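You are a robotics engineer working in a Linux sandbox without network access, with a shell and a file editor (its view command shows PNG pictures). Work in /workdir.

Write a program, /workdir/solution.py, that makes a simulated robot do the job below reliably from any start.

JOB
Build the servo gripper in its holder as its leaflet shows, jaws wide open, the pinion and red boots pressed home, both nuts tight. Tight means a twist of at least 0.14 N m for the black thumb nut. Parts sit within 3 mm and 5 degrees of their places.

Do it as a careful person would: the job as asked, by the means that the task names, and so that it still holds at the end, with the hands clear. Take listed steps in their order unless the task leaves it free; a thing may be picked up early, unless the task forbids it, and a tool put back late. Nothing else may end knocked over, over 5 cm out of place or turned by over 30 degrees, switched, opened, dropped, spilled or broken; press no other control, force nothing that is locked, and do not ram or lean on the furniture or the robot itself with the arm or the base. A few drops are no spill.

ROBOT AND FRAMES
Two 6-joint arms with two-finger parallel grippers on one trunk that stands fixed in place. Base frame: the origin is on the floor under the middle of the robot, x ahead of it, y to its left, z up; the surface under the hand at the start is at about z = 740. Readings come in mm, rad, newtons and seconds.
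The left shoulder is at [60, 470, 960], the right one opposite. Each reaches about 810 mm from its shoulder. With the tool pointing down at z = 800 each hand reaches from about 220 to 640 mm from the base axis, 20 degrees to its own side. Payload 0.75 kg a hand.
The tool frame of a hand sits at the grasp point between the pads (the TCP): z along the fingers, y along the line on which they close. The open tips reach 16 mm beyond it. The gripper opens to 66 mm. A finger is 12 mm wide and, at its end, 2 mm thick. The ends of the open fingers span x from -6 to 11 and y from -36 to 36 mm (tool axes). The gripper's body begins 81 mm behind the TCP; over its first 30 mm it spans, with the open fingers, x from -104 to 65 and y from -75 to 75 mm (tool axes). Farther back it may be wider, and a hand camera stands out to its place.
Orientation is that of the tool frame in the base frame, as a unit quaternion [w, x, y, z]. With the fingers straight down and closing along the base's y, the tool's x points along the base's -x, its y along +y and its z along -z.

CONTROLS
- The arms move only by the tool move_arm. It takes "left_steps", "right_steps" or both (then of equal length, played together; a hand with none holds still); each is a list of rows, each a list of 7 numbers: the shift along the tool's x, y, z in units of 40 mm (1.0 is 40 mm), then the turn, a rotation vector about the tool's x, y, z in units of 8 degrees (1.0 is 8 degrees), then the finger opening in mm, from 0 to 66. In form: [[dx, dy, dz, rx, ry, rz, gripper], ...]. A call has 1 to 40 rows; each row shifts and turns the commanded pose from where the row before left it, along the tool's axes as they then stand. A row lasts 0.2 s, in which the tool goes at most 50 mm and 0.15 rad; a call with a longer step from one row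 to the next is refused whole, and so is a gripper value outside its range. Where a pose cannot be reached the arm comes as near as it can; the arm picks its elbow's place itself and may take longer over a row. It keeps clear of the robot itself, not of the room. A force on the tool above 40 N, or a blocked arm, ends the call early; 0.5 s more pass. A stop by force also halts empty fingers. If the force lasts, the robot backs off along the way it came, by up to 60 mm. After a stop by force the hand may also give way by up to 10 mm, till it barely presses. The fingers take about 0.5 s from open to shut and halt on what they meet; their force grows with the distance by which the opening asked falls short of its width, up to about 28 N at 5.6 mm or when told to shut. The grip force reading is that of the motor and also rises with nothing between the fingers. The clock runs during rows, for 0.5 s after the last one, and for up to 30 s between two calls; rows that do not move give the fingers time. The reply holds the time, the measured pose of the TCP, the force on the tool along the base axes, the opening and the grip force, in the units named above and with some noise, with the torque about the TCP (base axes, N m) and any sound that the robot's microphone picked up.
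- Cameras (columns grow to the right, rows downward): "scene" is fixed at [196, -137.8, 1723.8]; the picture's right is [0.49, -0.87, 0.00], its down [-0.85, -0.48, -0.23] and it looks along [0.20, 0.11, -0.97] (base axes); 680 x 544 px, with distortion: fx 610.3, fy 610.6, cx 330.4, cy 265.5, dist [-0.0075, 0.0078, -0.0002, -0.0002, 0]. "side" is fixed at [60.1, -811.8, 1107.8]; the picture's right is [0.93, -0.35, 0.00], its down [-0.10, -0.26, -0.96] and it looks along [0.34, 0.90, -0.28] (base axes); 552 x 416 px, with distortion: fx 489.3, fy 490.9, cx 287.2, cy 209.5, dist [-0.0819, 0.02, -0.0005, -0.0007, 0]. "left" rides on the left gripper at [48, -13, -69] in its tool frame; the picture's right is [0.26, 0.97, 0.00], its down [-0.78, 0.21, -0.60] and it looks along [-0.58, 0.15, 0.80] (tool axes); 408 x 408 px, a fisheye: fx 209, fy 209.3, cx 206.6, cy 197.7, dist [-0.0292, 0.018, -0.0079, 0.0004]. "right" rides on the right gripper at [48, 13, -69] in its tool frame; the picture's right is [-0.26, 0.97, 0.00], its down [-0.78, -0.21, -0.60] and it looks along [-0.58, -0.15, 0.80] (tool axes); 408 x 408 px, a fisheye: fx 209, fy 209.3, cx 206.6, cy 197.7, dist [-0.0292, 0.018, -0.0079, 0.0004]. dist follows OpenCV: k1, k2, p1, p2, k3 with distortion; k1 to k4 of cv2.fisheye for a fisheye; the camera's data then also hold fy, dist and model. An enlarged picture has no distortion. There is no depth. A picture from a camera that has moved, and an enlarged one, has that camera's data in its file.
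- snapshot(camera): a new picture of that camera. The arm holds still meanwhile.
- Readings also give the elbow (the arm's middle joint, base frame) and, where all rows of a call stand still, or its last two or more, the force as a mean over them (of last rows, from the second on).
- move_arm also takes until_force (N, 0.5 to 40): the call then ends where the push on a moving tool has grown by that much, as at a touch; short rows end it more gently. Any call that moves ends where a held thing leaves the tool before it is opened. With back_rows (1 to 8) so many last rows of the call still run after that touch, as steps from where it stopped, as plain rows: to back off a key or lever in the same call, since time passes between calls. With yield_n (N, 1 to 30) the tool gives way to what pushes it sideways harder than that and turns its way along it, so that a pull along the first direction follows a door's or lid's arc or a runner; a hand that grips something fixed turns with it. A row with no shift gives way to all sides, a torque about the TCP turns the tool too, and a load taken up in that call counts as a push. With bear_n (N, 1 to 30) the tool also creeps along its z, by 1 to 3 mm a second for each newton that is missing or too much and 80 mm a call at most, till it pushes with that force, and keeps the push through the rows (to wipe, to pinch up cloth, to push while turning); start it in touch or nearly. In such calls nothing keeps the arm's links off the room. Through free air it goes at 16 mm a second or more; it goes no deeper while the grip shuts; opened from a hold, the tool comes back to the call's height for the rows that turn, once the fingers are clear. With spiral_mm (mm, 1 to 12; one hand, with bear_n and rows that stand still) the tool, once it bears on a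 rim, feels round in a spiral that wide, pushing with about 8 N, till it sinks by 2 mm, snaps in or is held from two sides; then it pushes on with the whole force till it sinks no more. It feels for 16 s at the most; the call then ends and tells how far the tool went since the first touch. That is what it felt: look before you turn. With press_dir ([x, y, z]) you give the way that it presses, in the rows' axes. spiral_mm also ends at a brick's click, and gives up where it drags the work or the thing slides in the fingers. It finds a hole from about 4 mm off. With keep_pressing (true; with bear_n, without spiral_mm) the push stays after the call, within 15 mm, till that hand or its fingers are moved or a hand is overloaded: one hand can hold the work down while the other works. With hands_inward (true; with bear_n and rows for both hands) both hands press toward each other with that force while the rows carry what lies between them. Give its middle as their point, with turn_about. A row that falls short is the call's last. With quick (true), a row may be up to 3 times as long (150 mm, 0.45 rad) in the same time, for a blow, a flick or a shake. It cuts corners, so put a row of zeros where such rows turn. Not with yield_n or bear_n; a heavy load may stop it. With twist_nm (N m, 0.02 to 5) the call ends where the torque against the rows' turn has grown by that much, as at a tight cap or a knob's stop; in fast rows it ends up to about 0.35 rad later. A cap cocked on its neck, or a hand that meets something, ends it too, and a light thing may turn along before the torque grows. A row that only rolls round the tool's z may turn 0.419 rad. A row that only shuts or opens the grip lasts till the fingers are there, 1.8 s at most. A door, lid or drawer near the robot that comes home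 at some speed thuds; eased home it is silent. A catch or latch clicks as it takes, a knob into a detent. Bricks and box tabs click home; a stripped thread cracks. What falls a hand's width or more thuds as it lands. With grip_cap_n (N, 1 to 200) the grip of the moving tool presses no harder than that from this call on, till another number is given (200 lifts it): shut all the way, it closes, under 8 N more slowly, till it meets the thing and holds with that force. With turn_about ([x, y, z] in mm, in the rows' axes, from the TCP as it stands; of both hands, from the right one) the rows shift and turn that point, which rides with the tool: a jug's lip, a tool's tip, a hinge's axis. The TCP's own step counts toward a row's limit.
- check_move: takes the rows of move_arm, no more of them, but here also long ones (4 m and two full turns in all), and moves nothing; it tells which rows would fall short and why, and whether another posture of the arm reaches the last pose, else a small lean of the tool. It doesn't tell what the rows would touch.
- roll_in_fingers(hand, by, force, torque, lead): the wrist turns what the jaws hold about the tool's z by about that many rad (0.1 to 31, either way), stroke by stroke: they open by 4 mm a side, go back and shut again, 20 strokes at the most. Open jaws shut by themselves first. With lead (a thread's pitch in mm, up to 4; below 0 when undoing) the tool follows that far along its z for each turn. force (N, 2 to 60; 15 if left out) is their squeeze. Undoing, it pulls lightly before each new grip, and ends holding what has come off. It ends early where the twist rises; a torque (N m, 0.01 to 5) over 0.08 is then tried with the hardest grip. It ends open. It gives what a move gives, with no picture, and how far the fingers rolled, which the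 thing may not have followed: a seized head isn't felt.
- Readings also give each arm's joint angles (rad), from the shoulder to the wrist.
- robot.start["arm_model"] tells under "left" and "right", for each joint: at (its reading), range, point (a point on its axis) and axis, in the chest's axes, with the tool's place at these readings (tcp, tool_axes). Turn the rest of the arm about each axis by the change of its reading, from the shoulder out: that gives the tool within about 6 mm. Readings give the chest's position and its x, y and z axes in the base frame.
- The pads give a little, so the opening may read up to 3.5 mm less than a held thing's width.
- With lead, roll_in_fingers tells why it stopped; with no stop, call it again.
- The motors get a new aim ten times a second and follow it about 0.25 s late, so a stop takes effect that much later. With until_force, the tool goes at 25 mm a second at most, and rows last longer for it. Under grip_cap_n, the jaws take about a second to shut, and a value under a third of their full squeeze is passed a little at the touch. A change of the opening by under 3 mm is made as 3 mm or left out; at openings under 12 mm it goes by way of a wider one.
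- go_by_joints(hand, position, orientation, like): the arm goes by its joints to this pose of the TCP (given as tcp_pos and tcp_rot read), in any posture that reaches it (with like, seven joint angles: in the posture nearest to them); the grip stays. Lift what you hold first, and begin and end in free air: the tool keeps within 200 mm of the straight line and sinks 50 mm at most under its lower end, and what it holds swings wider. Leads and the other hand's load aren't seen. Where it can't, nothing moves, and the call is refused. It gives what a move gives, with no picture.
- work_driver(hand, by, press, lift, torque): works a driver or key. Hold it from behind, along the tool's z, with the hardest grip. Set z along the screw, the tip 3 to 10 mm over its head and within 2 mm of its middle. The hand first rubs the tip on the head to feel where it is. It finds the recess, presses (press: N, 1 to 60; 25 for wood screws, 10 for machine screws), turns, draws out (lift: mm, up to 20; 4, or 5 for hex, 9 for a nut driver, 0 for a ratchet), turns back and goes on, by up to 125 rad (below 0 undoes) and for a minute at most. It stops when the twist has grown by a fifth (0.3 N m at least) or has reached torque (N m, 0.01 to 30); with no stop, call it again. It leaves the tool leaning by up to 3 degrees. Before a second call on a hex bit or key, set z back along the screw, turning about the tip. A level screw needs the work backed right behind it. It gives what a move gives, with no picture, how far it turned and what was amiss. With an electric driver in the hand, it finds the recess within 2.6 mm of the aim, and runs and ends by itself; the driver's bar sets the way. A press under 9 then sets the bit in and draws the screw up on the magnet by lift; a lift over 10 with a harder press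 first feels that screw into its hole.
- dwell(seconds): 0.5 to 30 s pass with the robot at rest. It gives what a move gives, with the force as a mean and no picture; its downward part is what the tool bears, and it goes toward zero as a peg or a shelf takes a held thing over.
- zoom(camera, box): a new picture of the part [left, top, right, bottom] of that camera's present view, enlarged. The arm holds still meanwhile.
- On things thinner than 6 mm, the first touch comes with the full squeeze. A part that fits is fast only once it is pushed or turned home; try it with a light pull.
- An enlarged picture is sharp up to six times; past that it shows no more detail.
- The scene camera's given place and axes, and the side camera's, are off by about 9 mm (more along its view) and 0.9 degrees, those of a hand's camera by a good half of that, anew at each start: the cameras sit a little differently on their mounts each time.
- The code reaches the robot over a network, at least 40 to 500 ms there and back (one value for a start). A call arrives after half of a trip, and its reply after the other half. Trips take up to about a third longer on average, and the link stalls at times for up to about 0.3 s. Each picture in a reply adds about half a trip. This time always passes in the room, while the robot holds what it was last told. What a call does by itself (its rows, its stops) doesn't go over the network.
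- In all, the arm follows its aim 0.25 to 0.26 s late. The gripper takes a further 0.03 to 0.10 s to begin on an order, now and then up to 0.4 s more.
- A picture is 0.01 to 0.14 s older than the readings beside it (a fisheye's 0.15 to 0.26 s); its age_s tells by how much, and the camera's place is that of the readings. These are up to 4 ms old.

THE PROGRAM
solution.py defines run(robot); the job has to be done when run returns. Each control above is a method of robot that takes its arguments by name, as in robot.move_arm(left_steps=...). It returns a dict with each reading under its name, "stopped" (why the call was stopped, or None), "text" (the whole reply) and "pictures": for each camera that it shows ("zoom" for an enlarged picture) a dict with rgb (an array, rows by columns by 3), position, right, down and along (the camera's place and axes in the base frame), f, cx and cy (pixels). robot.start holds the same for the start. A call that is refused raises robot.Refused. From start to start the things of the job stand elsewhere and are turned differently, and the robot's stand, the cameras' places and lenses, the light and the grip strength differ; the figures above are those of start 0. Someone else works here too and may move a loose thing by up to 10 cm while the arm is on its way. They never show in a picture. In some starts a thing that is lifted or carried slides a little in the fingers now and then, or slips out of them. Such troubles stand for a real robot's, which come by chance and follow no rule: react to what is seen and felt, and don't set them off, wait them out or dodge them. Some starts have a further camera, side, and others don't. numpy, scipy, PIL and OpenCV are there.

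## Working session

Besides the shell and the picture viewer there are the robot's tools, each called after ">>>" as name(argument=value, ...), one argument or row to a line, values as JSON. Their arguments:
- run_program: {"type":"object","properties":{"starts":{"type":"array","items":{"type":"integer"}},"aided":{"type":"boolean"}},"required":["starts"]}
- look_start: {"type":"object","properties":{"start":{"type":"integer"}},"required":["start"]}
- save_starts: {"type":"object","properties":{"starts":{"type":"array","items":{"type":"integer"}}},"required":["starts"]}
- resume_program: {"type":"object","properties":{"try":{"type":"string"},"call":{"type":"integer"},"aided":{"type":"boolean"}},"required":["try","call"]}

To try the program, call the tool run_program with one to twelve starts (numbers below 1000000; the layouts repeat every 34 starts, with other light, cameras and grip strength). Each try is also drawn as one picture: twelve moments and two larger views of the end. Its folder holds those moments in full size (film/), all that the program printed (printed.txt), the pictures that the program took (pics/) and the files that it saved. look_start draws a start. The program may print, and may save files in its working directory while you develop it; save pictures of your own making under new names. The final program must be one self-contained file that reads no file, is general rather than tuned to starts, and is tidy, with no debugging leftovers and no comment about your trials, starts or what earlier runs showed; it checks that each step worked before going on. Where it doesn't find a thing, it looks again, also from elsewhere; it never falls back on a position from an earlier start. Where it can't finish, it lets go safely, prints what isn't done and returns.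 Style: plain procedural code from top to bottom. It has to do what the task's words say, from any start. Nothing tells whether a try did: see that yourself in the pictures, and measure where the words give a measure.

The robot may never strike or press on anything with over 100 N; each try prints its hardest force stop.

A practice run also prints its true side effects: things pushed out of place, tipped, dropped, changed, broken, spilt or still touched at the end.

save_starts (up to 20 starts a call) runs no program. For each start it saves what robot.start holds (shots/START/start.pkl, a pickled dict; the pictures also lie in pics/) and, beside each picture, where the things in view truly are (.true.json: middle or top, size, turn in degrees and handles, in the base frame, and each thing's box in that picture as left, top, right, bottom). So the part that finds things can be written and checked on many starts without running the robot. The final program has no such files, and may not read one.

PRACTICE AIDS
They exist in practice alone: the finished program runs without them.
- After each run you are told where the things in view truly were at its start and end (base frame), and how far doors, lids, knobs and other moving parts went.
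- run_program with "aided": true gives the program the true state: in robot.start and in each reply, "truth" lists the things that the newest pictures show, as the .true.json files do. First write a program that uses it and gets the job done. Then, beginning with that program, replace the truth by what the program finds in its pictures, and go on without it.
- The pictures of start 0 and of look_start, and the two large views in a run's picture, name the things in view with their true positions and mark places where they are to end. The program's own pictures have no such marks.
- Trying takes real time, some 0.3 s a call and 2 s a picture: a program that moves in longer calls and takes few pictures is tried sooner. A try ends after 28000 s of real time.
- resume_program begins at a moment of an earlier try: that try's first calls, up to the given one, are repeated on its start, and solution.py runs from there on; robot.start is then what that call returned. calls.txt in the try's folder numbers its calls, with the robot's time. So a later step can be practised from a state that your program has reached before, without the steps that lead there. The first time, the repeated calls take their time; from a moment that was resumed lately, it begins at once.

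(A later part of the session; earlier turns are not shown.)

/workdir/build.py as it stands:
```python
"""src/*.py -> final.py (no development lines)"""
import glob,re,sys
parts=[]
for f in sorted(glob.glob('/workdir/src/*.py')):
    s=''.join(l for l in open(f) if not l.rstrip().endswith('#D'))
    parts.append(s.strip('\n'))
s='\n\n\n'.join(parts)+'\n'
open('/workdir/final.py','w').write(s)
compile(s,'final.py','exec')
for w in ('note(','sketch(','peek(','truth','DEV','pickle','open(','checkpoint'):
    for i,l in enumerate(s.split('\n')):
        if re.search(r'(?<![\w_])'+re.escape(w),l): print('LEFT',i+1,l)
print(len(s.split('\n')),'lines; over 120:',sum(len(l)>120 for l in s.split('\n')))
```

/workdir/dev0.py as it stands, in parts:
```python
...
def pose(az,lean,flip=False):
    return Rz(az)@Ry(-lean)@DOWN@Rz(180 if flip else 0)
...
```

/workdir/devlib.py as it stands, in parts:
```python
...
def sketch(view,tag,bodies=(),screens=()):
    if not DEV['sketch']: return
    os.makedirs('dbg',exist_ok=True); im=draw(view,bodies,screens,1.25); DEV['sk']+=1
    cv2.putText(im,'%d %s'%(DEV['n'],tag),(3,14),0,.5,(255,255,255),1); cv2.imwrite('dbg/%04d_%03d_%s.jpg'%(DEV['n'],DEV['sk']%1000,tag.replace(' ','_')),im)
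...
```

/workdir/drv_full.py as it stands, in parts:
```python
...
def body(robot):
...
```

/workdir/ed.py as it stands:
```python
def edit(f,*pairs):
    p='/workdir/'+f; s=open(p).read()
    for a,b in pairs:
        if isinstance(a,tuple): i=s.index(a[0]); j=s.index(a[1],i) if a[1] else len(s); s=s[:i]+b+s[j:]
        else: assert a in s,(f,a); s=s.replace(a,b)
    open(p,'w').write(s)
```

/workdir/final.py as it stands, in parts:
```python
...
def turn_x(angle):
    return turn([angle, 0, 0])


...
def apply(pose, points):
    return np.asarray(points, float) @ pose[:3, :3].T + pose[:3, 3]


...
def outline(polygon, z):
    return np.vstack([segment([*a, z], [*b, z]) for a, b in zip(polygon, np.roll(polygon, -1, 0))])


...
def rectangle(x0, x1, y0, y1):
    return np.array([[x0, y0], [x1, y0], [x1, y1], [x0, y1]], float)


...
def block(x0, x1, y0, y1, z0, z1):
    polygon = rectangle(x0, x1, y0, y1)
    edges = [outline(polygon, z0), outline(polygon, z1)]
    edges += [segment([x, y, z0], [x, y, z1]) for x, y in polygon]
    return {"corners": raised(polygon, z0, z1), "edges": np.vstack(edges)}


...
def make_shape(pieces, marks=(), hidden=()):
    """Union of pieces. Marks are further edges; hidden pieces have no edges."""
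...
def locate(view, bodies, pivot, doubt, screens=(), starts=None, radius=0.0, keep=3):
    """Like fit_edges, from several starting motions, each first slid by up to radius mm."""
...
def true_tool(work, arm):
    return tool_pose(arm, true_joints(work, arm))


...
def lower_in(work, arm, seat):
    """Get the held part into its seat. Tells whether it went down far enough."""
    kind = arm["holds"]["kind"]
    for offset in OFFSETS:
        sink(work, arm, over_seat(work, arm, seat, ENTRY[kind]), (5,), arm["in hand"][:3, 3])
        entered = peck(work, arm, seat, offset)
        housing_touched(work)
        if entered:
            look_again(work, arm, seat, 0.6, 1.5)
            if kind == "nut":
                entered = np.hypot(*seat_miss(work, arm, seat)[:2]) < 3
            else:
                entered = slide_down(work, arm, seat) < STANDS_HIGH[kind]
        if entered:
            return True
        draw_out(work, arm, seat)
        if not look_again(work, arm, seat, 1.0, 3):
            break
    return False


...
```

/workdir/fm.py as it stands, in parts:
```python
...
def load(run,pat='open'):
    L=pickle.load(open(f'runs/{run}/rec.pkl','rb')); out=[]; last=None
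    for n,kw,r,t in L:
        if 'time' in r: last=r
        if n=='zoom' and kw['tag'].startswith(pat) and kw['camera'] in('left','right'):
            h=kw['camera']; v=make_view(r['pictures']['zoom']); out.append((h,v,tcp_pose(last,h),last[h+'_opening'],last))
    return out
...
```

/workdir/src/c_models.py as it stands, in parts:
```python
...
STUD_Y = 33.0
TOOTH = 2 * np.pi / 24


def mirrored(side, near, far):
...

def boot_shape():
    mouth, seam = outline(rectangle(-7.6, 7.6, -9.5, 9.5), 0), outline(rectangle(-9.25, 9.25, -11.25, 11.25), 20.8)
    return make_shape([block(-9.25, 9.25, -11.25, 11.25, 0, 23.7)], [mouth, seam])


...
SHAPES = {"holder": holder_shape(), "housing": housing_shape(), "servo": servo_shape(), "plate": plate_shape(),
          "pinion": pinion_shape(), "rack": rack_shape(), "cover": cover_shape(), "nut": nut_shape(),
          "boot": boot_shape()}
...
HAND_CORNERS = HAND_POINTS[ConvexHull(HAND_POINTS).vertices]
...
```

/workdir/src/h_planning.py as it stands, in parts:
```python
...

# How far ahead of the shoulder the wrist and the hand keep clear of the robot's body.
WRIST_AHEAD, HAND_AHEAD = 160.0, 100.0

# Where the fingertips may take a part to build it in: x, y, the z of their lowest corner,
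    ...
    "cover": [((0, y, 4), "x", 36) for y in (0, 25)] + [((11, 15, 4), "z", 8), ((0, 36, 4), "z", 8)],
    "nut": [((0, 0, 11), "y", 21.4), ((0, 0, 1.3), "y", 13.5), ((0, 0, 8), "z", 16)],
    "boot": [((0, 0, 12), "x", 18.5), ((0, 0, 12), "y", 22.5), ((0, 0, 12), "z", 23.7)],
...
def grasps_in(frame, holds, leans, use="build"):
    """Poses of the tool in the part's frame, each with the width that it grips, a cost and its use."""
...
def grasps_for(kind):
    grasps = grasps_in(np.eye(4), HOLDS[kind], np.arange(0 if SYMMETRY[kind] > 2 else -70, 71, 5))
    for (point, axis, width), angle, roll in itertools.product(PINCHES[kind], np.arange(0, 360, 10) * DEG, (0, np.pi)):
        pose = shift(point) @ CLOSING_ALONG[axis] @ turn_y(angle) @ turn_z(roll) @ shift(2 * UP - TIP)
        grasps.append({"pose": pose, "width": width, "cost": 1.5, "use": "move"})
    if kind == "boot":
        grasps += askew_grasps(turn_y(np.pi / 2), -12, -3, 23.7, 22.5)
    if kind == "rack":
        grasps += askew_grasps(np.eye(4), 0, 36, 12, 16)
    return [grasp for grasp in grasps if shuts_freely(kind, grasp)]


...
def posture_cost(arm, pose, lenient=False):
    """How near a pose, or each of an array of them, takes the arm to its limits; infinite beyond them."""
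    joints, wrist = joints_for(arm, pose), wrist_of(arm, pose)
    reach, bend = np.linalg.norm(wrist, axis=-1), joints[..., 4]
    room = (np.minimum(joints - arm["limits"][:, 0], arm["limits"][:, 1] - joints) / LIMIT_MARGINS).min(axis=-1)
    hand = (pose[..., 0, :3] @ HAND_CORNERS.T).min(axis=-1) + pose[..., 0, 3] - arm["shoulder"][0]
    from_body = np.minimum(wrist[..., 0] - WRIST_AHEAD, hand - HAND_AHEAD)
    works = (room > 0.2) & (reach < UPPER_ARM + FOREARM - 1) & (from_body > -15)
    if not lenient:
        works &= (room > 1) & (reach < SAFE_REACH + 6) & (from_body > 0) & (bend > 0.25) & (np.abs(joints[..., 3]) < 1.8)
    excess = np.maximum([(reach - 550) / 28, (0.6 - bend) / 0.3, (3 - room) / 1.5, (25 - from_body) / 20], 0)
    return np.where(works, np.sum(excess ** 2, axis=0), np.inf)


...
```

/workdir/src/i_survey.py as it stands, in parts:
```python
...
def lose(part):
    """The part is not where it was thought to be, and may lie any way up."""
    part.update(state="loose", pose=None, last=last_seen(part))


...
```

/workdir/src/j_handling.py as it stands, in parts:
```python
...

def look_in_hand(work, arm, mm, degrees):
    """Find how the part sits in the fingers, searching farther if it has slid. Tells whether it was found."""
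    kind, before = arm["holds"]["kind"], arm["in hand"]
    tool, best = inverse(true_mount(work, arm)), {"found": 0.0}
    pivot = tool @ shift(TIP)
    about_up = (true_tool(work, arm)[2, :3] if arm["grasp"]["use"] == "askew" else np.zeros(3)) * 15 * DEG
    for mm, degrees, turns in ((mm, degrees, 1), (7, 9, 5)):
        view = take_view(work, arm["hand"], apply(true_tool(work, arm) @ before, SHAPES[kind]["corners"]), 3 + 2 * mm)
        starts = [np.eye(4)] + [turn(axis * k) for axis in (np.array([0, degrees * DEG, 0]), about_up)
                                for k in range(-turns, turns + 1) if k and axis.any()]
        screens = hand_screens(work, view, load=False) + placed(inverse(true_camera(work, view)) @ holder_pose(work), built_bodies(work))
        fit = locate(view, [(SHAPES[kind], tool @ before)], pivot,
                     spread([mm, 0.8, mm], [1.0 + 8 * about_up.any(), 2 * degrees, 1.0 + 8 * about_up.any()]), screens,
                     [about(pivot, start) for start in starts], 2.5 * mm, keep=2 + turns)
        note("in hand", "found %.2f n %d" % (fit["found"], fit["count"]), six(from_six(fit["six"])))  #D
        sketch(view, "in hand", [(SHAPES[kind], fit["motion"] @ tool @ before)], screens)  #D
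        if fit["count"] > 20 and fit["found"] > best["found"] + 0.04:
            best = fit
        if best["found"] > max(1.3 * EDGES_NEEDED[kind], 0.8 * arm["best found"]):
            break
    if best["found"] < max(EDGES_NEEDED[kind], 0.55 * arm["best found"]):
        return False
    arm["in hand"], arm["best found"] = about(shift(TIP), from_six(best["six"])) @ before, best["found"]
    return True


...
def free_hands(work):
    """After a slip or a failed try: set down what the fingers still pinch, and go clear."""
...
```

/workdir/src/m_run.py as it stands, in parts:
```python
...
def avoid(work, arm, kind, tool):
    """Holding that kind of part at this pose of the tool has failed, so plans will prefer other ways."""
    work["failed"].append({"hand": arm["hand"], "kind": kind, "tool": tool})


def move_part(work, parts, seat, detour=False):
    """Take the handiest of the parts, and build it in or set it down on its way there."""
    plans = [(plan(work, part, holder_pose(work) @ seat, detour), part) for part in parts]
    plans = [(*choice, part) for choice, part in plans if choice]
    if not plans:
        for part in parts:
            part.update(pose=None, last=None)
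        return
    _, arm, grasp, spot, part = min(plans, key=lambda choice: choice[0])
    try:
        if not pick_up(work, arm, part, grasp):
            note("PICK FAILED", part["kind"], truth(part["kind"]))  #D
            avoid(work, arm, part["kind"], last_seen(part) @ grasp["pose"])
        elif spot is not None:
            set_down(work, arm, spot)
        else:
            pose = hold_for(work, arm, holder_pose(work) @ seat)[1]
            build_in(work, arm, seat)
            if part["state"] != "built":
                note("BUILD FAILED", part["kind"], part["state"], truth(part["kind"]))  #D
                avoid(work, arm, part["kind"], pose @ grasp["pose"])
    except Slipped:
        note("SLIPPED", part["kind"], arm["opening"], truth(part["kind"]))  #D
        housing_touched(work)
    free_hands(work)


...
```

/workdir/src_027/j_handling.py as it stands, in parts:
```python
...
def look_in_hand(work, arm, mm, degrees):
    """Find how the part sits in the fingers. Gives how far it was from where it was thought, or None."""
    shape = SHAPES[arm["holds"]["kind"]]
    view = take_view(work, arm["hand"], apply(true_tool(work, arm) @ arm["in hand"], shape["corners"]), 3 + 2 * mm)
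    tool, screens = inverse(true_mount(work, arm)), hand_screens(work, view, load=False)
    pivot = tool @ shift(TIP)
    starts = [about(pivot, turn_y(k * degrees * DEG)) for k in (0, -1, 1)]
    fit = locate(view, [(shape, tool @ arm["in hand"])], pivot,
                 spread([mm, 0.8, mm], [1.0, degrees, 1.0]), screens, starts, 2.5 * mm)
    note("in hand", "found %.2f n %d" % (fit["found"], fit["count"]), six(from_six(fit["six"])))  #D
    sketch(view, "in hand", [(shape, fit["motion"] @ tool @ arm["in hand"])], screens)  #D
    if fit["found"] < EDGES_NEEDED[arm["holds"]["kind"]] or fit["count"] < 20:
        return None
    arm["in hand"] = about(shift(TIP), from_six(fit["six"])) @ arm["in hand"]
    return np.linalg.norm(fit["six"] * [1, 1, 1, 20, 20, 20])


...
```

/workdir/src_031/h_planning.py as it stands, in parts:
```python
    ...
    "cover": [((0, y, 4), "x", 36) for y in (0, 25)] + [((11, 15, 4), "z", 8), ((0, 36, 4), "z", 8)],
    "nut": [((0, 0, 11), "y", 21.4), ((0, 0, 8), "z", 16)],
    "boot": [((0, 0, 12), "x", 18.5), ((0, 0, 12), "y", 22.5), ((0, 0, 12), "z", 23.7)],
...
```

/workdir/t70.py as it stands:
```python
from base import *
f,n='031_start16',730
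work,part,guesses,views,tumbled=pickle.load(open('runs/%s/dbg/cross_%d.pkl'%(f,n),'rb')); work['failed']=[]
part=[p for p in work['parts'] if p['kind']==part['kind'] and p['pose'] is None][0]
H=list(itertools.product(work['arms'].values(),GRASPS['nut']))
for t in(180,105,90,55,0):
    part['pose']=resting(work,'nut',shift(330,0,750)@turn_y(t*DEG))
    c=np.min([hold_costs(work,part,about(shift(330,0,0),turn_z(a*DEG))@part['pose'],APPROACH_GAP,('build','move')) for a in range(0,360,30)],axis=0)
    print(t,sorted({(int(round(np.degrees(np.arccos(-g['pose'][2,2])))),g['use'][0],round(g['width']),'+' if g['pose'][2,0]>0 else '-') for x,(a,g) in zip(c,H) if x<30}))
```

```bash
cd /workdir && cat > e2.py <<'EOF'
from ed import edit
edit('src/h_planning.py',
('''# How far ahead of the shoulder the wrist and the hand keep clear of the robot's body.
WRIST_AHEAD, HAND_AHEAD = 160.0, 100.0
''','''# How far ahead of the shoulder the wrist and the hand keep clear of the robot's body,
# and the ledge that stands out from it: how far under the shoulder, and how far out.
WRIST_AHEAD, HAND_AHEAD = 160.0, 100.0
LEDGE_UNDER, LEDGE_OUT = 80.0, 28.0
'''),
('''    hand = (pose[..., 0, :3] @ HAND_CORNERS.T).min(axis=-1) + pose[..., 0, 3] - arm["shoulder"][0]
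''','''    ahead, up = (pose[..., k, :3] @ HAND_CORNERS.T + pose[..., k, 3:] - arm["shoulder"][k] for k in (0, 2))
    hand = (ahead - np.clip(-up - LEDGE_UNDER, 0, LEDGE_OUT)).min(axis=-1)
'''),
('''((0, 0, 11), "y", 21.4), ((0, 0, 1.3), "y", 13.5), ((0, 0, 8), "z", 16)''','''((0, 0, 11), "y", 21.4), ((0, 0, 8), "z", 16)'''),
('''    if kind == "rack":
        grasps += askew''','''    if kind == "nut":
        grasps += grasps_in(turn_x(np.pi), [(0, 0, -13.5, 0, 21.4, 1.5)], np.arange(0, 61, 10), "move")
    if kind == "rack":
        grasps += askew'''))
edit('src/c_models.py',
('''def boot_shape():
    mouth, seam = outline(rectangle(-7.6, 7.6, -9.5, 9.5), 0), outline(rectangle(-9.25, 9.25, -11.25, 11.25), 20.8)
    return make_shape([block(-9.25, 9.25, -11.25, 11.25, 0, 23.7)], [mouth, seam])
''','''def boot_shape(size=BOOT_SIZE):
    x, y = size / 2
    mouth, seam = outline(rectangle(1.7 - x, x - 1.7, 1.7 - y, y - 1.7), 0), outline(rectangle(-x, x, -y, y), 20.8)
    return make_shape([block(-x, x, -y, y, 0, 23.7)], [mouth, seam])
'''),
('''TOOTH = 2 * np.pi / 24
''','''TOOTH = 2 * np.pi / 24
BOOT_SIZE = np.array([18.5, 22.5])
'''))
edit('src/j_handling.py',
('''def look_in_hand(work, arm, mm, degrees):''','''def held_shape(arm):
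    """The shape of the held part. A rubber boot is as narrow as the fingers squash it."""
    if arm["holds"]["kind"] != "boot":
        return SHAPES[arm["holds"]["kind"]]
    squashed = np.abs(arm["in hand"][1, :2]) > 0.9
    return boot_shape(np.where(squashed, np.minimum(arm["opening"] + 0.3, BOOT_SIZE), BOOT_SIZE))


def look_in_hand(work, arm, mm, degrees):'''),
('''    kind, before = arm["holds"]["kind"], arm["in hand"]
''','''    kind, shape, before = arm["holds"]["kind"], held_shape(arm), arm["in hand"]
'''),
('''apply(true_tool(work, arm) @ before, SHAPES[kind]["corners"]), 3 + 2 * mm)''','''apply(true_tool(work, arm) @ before, shape["corners"]), 3 + 2 * mm)'''),
('''fit = locate(view, [(SHAPES[kind], tool @ before)], pivot,''','''fit = locate(view, [(shape, tool @ before)], pivot,'''),
('''sketch(view, "in hand", [(SHAPES[kind], fit''','''sketch(view, "in hand", [(shape, fit'''))
edit('src/m_run.py',
('''                avoid(work, arm, part["kind"], pose @ grasp["pose"])
''','''                avoid(work, arm, part["kind"], pose @ grasp["pose"])
                free_hands(work)
                lose(part)
'''))
EOF
python3 e2.py && python3 t70.py && python3 t69.py 2>&1 | grep -E "plan nut" | cut -c1-200; python3 - <<'EOF'
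import pickle
C=pickle.load(open('/workdir/runs/029_start13/rec.pkl','rb'))
print([(n,C[n][2].get('left_opening'),C[n][2].get('right_opening')) for n in range(728,756) if C[n][0]=='move_arm'])
EOF
```

```text
180 [(140, 'm', 21, '+'), (140, 'm', 21, '-'), (150, 'm', 21, '+'), (150, 'm', 21, '-'), (160, 'm', 21, '+'), (160, 'm', 21, '-'), (170, 'm', 21, '+'), (170, 'm', 21, '-'), (180, 'm', 21, '+'), (180, 'm', 21, '-')]
105 [(55, 'b', 21, '+'), (60, 'b', 21, '+'), (60, 'm', 21, '+'), (65, 'b', 21, '+'), (65, 'b', 21, '-'), (70, 'b', 21, '+'), (70, 'b', 21, '-'), (70, 'm', 21, '+'), (70, 'm', 21, '-'), (80, 'm', 21, '+'), (80, 'm', 21, '-'), (90, 'm', 16, '+'), (90, 'm', 16, '-'), (90, 'm', 21, '+'), (90, 'm', 21, '-'), (100, 'm', 21, '+'), (100, 'm', 21, '-'), (110, 'm', 21, '+'), (110, 'm', 21, '-'), (120, 'm', 21, '+'), (120, 'm', 21, '-'), (130, 'm', 21, '+'), (130, 'm', 21, '-'), (140, 'm', 21, '+'), (140, 'm', 21, '-'), (150, 'm', 21, '-')]
90 [(40, 'b', 21, '+'), (45, 'b', 21, '+'), (50, 'b', 21, '+'), (50, 'b', 21, '-'), (50, 'm', 21, '+'), (50, 'm', 21, '-'), (55, 'b', 21, '+'), (55, 'b', 21, '-'), (60, 'b', 21, '+'), (60, 'b', 21, '-'), (60, 'm', 21, '+'), (60, 'm', 21, '-'), (65, 'b', 21, '+'), (65, 'b', 21, '-'), (70, 'b', 21, '+'), (70, 'b', 21, '-'), (70, 'm', 21, '+'), (70, 'm', 21, '-'), (80, 'm', 21, '+'), (80, 'm', 21, '-'), (90, 'm', 16, '+'), (90, 'm', 16, '-'), (90, 'm', 21, '+'), (90, 'm', 21, '-'), (100, 'm', 21, '+'), (100, 'm', 21, '-'), (110, 'm', 21, '+'), (110, 'm', 21, '-'), (120, 'm', 21, '+'), (120, 'm', 21, '-'), (130, 'm', 21, '+'), (130, 'm', 21, '-'), (140, 'm', 21, '-')]
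55 [(5, 'b', 21, '+'), (10, 'b', 21, '+'), (10, 'm', 21, '+'), (15, 'b', 21, '+'), (15, 'b', 21, '-'), (20, 'b', 21, '+'), (20, 'b', 21, '-'), (20, 'm', 21, '+'), (20, 'm', 21, '-'), (25, 'b', 21, '+'), (25, 'b', 21, '-'), (30, 'b', 21, '+'), (30, 'b', 21, '-'), (30, 'm', 21, '+'), (30, 'm', 21, '-'), (35, 'b', 21, '+'), (35, 'b', 21, '-'), (40, 'b', 21, '+'), (40, 'b', 21, '-'), (40, 'm', 21, '+'), (40, 'm', 21, '-'), (45, 'b', 21, '+'), (45, 'b', 21, '-'), (50, 'b', 21, '+'), (50, 'b', 21, '-'), (50, 'm', 21, '+'), (50, 'm', 21, '-'), (55, 'b', 21, '+'), (55, 'b', 21, '-'), (60, 'b', 21, '+'), (60, 'b', 21, '-'), (60, 'm', 21, '+'), (60, 'm', 21, '-'), (65, 'b', 21, '+'), (65, 'b', 21, '-'), (70, 'b', 21, '+'), (70, 'b', 21, '-'), (70, 'm', 21, '+'), (70, 'm', 21, '-'), (80, 'm', 21, '+'), (80, 'm', 21, '-'), (90, 'm', 21, '+'), (90, 'm', 21, '-'), (100, 'm', 21, '-')]
0 [(0, 'b', 21, '+'), (0, 'b', 21, '-'), (0, 'm', 21, '+'), (0, 'm', 21, '-'), (5, 'b', 21, '+'), (5, 'b', 21, '-'), (10, 'b', 21, '+'), (10, 'b', 21, '-'), (10, 'm', 21, '+'), (10, 'm', 21, '-'), (15, 'b', 21, '+'), (15, 'b', 21, '-'), (20, 'b', 21, '+'), (20, 'b', 21, '-'), (20, 'm', 21, '+'), (20, 'm', 21, '-'), (25, 'b', 21, '+'), (25, 'b', 21, '-'), (30, 'b', 21, '+'), (30, 'b', 21, '-'), (30, 'm', 21, '+'), (30, 'm', 21, '-'), (35, 'b', 21, '+'), (35, 'b', 21, '-'), (40, 'b', 21, '+'), (40, 'b', 21, '-'), (40, 'm', 21, '+'), (40, 'm', 21, '-'), (45, 'b', 21, '-'), (50, 'b', 21, '-')]
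0 0 plan nut part 0.0 seat 0.2 direct inf best 14.6 left move at [0. 0. 10.] z [0.5 0. 0.87] x [0.87 -0. -0.5 ] (1, array([440. , 7.2, 753.3, 80.2, 80.2, -61.5]))
0 0 plan nut part 0.0 seat 0.2 direct 5.6 best 5.6 right build at [0. 0. 12.] z [0.94 0. -0.34] x [-0.34 0. -0.94] None
0 0 plan nut part 0.1 seat 0.1 direct inf best 15.3 right move at [0. 0. 9.] z [0.64 0. 0.77] x [-0.77 0. 0.64] (1, array([380. , 22.8, 754.7, -80.2, 80.2, 61.5]))
0 0 plan nut part 0.2 seat 0.1 direct 4.5 best 4.5 left build at [0. 0. 12.] z [0.94 0. -0.34] x [-0.34 0. -0.94] None
[(729, 66.0, 18.2), (730, 66.0, 18.2), (731, 66.0, 18.2), (733, 66.0, 18.2), (734, 66.0, 18.2), (738, 66.0, 18.2), (741, 66.0, 19.8), (742, 66.0, 22.1), (743, 66.0, 22.4), (744, 66.0, 22.4), (745, 66.0, 22.4), (749, 66.0, 22.4), (750, 66.0, 22.4), (751, 66.0, 22.4), (752, 66.0, 22.4), (753, 66.0, 22.4), (754, 66.0, 22.4), (755, 66.0, 22.4)]
```

```bash
cd /workdir && python3 build.py && cat > lint.py <<'EOF'
import ast,glob,re,builtins
s=open('final.py').read(); T=ast.parse(s)
loads={n.id for n in ast.walk(T) if isinstance(n,ast.Name) and isinstance(n.ctx,ast.Load)}
top=set()
for n in T.body:
    if isinstance(n,(ast.FunctionDef,ast.ClassDef)):
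        if n.name in top: print('twice',n.name)
        top.add(n.name)
    elif isinstance(n,(ast.Import,ast.ImportFrom)): top|={(a.asname or a.name) for a in n.names}
    else: top|={m.id for m in ast.walk(n) if isinstance(m,ast.Name) and isinstance(m.ctx,ast.Store)}
print('unused top',[n for n in top if n not in loads and n!='run'])
for f in T.body:
    if isinstance(f,ast.FunctionDef):
        st={m.id for m in ast.walk(f) if isinstance(m,ast.Name) and isinstance(m.ctx,ast.Store)}|{m.arg for m in ast.walk(f) if isinstance(m,ast.arg)}|{m.name for m in ast.walk(f) if isinstance(m,(ast.FunctionDef,ast.ExceptHandler)) and m is not f and m.name}
        ld={m.id for m in ast.walk(f) if isinstance(m,ast.Name) and isinstance(m.ctx,ast.Load)}
        u=[n for n in st if n not in ld and n!='_']; d=[n for n in ld if n not in st and n not in top and not hasattr(builtins,n)]
        sh=[n for n in st if n in {g.name for g in T.body if isinstance(g,ast.FunctionDef)}]
        if u or d or sh: print(f.name,'unused',u,'undefined',d,'shadows',sh)
for f in sorted(glob.glob('src/*.py')):
    for i,l in enumerate(open(f)):
        if len(l.rstrip())>120 and not l.rstrip().endswith('#D'): print(f[4],i+1,l.rstrip())
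EOF
python3 lint.py; cat ed.py
```

```text
2620 lines; over 120: 51
unused top ['tilt_of']
send unused [] undefined [] shadows ['grip']
follow unused [] undefined [] shadows ['grip']
travel unused [] undefined [] shadows ['grip']
c 22     marks = [circle(0, side * STUD_Y, 2.7, 72.7) for side in SIDES] + [outline(rectangle(-10.6, 30.6, -10.6, 10.6), 32.7)]
g 58     if arm["holds"] and arm["grip"] == 0 and (arm["opening"] < arm["width"] / 2 or "left the tool" in (reply["stopped"] or "")):
g 79         trust = np.clip(np.abs(arm["joints"] - path[0]) / 0.012, 0, 0.6) + 0.4 * (np.abs(path[-1] - path[0]).max() > 0.25)
g 127     """The joint step for a small motion. Each joint that moves lands a little off, so those that can be spared stay put."""
g 149     """Hover where a stroke of the shoulder alone leads to the pose, true to so many mm within the radius of the point."""
h 5 # For each kind: the turns about its z that leave it the same, and the ways that it can be set down (as it comes, first).
h 114         works &= (room > 1) & (reach < SAFE_REACH + 6) & (from_body > 0) & (bend > 0.25) & (np.abs(joints[..., 3]) < 1.8)
h 121     return placed(holder_pose(work), built_bodies(work, but)) + loose_bodies(work, but) + (work["fixtures"] if fixtures else [])
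h 225     costs = np.array([best_hold(work, arm, part["kind"], pose, grasp, bodies, gap, lenient)[0] if grasp["use"] in uses else np.inf
h 284     """The next move of a part: cost, arm, grasp and the spot to set it down (None: its seat). None if there is no way."""
h 304                 more = max(best_hold(work, arm, part["kind"], spots[spot], grasp, bodies, APPROACH_GAP)[0] - at_spots[spot, hold], 0)
i 7          "blue": (-0.28, 0.66, -0.5), "yellow": (0.35, -1.1, -0.05), "orange": (0.65, -0.52, -0.33), "red": (1.2, 0, -0.55),
i 8          "black": (0.08, 0.04, -1.1), "dark": (0.13, 0.1, -0.55), "grey": (0.15, 0.12, -0.1), "white": (0.17, 0.08, 0.35)}
i 10 COLOURS = {"holder": ["white", "grey", "dark", "black"], "servo": ["black", "dark"], "plate": ["blue"], "pinion": ["orange"],
i 71     logs = np.log(rgb / (np.median(rgb[green], axis=0) if green.mean() > 0.02 else rgb.mean() * np.array([0.93, 1.12, 0.96])))
i 73     view["colours"] = np.argmin([np.sum(((tones - tone) * [1, 1, 0.35]) ** 2, axis=2) for tone in TONES.values()], axis=0)
i 97             cv2.fillConvexPoly(image, cv2.convexHull(np.round(np.clip(pixels, -3000, 3000) * 16).astype(np.int32)), 1, shift=4)
i 122     half = int((max(np.linalg.norm(shape["corners"] - centre_of(kind), axis=1).max() for shape in shapes_of(kind)) * 1.2 + 6) / grain)
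i 126     own, other = (sample(mask.astype(np.float32), grid) * inside for mask in (coloured(view, COLOURS[kind]), ~coloured(view, MAT)))
i 131         mask = paint(np.zeros((2 * half + 1,) * 2, np.float32), view, [(shape, to_camera @ pose) for shape in shapes_of(kind)],
i 147             matches += scan(work, view, kind, lying_at(work, kind, centre[:2] + offset, RESTS[kind][:1], 15), 80, 2.0)[:1]
i 176     view = take_view(work, camera, np.vstack([middle + reach * np.vstack([np.eye(3), -np.eye(3)]) for middle in middles]), 0)
i 183     own, screens = [(shape, to_camera @ guess["pose"]) for shape in shapes_of(kind)], view["screens"] + placed(to_camera, bodies)
i 185         fit = locate(view, own, to_camera @ pivot, guess["doubt"], screens, [about(to_camera, start) for start in starts], 4.0, 2)
i 199             guesses.append(fit_guess(view, kind, {"pose": pose, "doubt": spread([2.5, 2.5, 1.5], degrees), "score": score}, []))
i 240     """Choose among guesses of a part's pose, and find how high it lies, by two views of a hand. Gives the pose, or None."""
i 244     top = travel_height(work) + 10 if np.linalg.norm((middle - holder_pose(work)[:3, 3])[:2]) < 120 else table_height(work) + 40
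i 278     places = [examine(work, view["camera"], kind, middle, tumbled) for middle in candidates(work, view, kind, centre, radius)]
i 279     guesses = max([guesses for guesses in places if guesses], key=lambda guesses: guesses[0]["score"], default=[{"score": 0}])
i 293     screens = hand_screens(work, view) + placed(inverse(true_camera(work, view)), obstacles(work, but=part, fixtures=False))
i 296                  lambda estimate: inverse(true_camera(work, view, estimate)) @ middle, doubt, screens, EDGES_NEEDED[kind])
i 336     return (sample(coloured(view, names).astype(np.float32), pixels) > 0.5) & np.all((pixels >= 0) & (pixels < view["size"]), axis=2)
i 351     tape = cv2.dilate(yellow.astype(np.uint8), np.ones((3, 3))) > cv2.morphologyEx(np.uint8(~mat), cv2.MORPH_OPEN, np.ones((9, 9)))
i 366         work["fixtures"].append(solid_body([[work["leaflet"] + back, y, table + up] for y in (y0, y1) for back, up in profile]))
i 399         alike = [body for body in known_bodies if any(body[0] is SHAPES[other] for other in HOLDS if COLOURS[other] == COLOURS[kind])]
i 400         likely = (changed | covered_by(work, view, [(SHAPES[kind], part["last"])], 5)) & ~covered_by(work, view, alike, 1)
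i 409             pose = search(work, without(near, covered_by(work, near, hidden, 3)), part, centre + [*offset, 0], 150, True)
i 421         if part["pose"] is not None and changed[covered_by(work, view, [(SHAPES[part["kind"]], part["pose"])])].mean() > 0.15:
j 32         screens = hand_screens(work, view, load=False) + placed(inverse(true_camera(work, view)) @ holder_pose(work), built_bodies(work))
k 43     starts = [about(pivot, shift(along, 0, height)) for height in heights for along in ((0, -6, 6) if slides > 2 else (0,))]
k 122     """Bring the held part close over its seat. Gives the seat, turned as the hand needs it, or None if it can't go in."""
k 242     part.update(state="built", seat=seat, pose=holder_pose(work) @ seat, snapped=snapped, home=snapped and kind == "pinion")
k 253     choices = [(posture_cost(arm, top @ grasp["pose"]) + 3 * grasp["cost"], arm, grasp) for arm in work["arms"].values() for grasp in grasps]
k 281     costs = hold_costs(work, part, holder_pose(work) @ part["seat"], APPROACH_GAP - 1, ("build",)) + [grasp["cost"] for _, grasp in holds]
k 285     pose = best_hold(work, arm, part["kind"], holder_pose(work) @ part["seat"], grasp, obstacles(work, but=part), APPROACH_GAP - 1)[1]
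l 21     rooms = [depth_outside(FINGERS[1]["solids"], points.reshape(-1, 3) - [0, half, 0]).reshape(len(tools), -1).min(axis=1)
l 56         choices = [(arm, grasp, stroke_range(work, arm, pose, grasp, room, reach)) for arm in work["arms"].values() for grasp in STROKE_GRASPS]
l 60             arm, grasp, angles = max(choices, key=lambda choice: np.log(min(len(choice[2]), 85)) - 0.2 * choice[1]["cost"])
l 67     return np.array([reachable_joints(arm, lifted(pose, (angle - angles[0]) * PITCH / (2 * np.pi)) @ turn_z(angle) @ grasp["pose"])
m 56             later = dict(work, parts=loose + [{"kind": kind, "state": "built", "seat": seat} for kind, seat in STEPS[:number]])
m 122             first = min(built(work, "nut"), key=lambda part: np.linalg.norm(part["seat"][:3, 3] - STEPS[number - 1][1][:3, 3]))
def edit(f,*pairs):
    p='/workdir/'+f; s=open(p).read()
    for a,b in pairs:
        if isinstance(a,tuple): i=s.index(a[0]); j=s.index(a[1],i) if a[1] else len(s); s=s[:i]+b+s[j:]
        else: assert a in s,(f,a); s=s.replace(a,b)
    open(p,'w').write(s)
```

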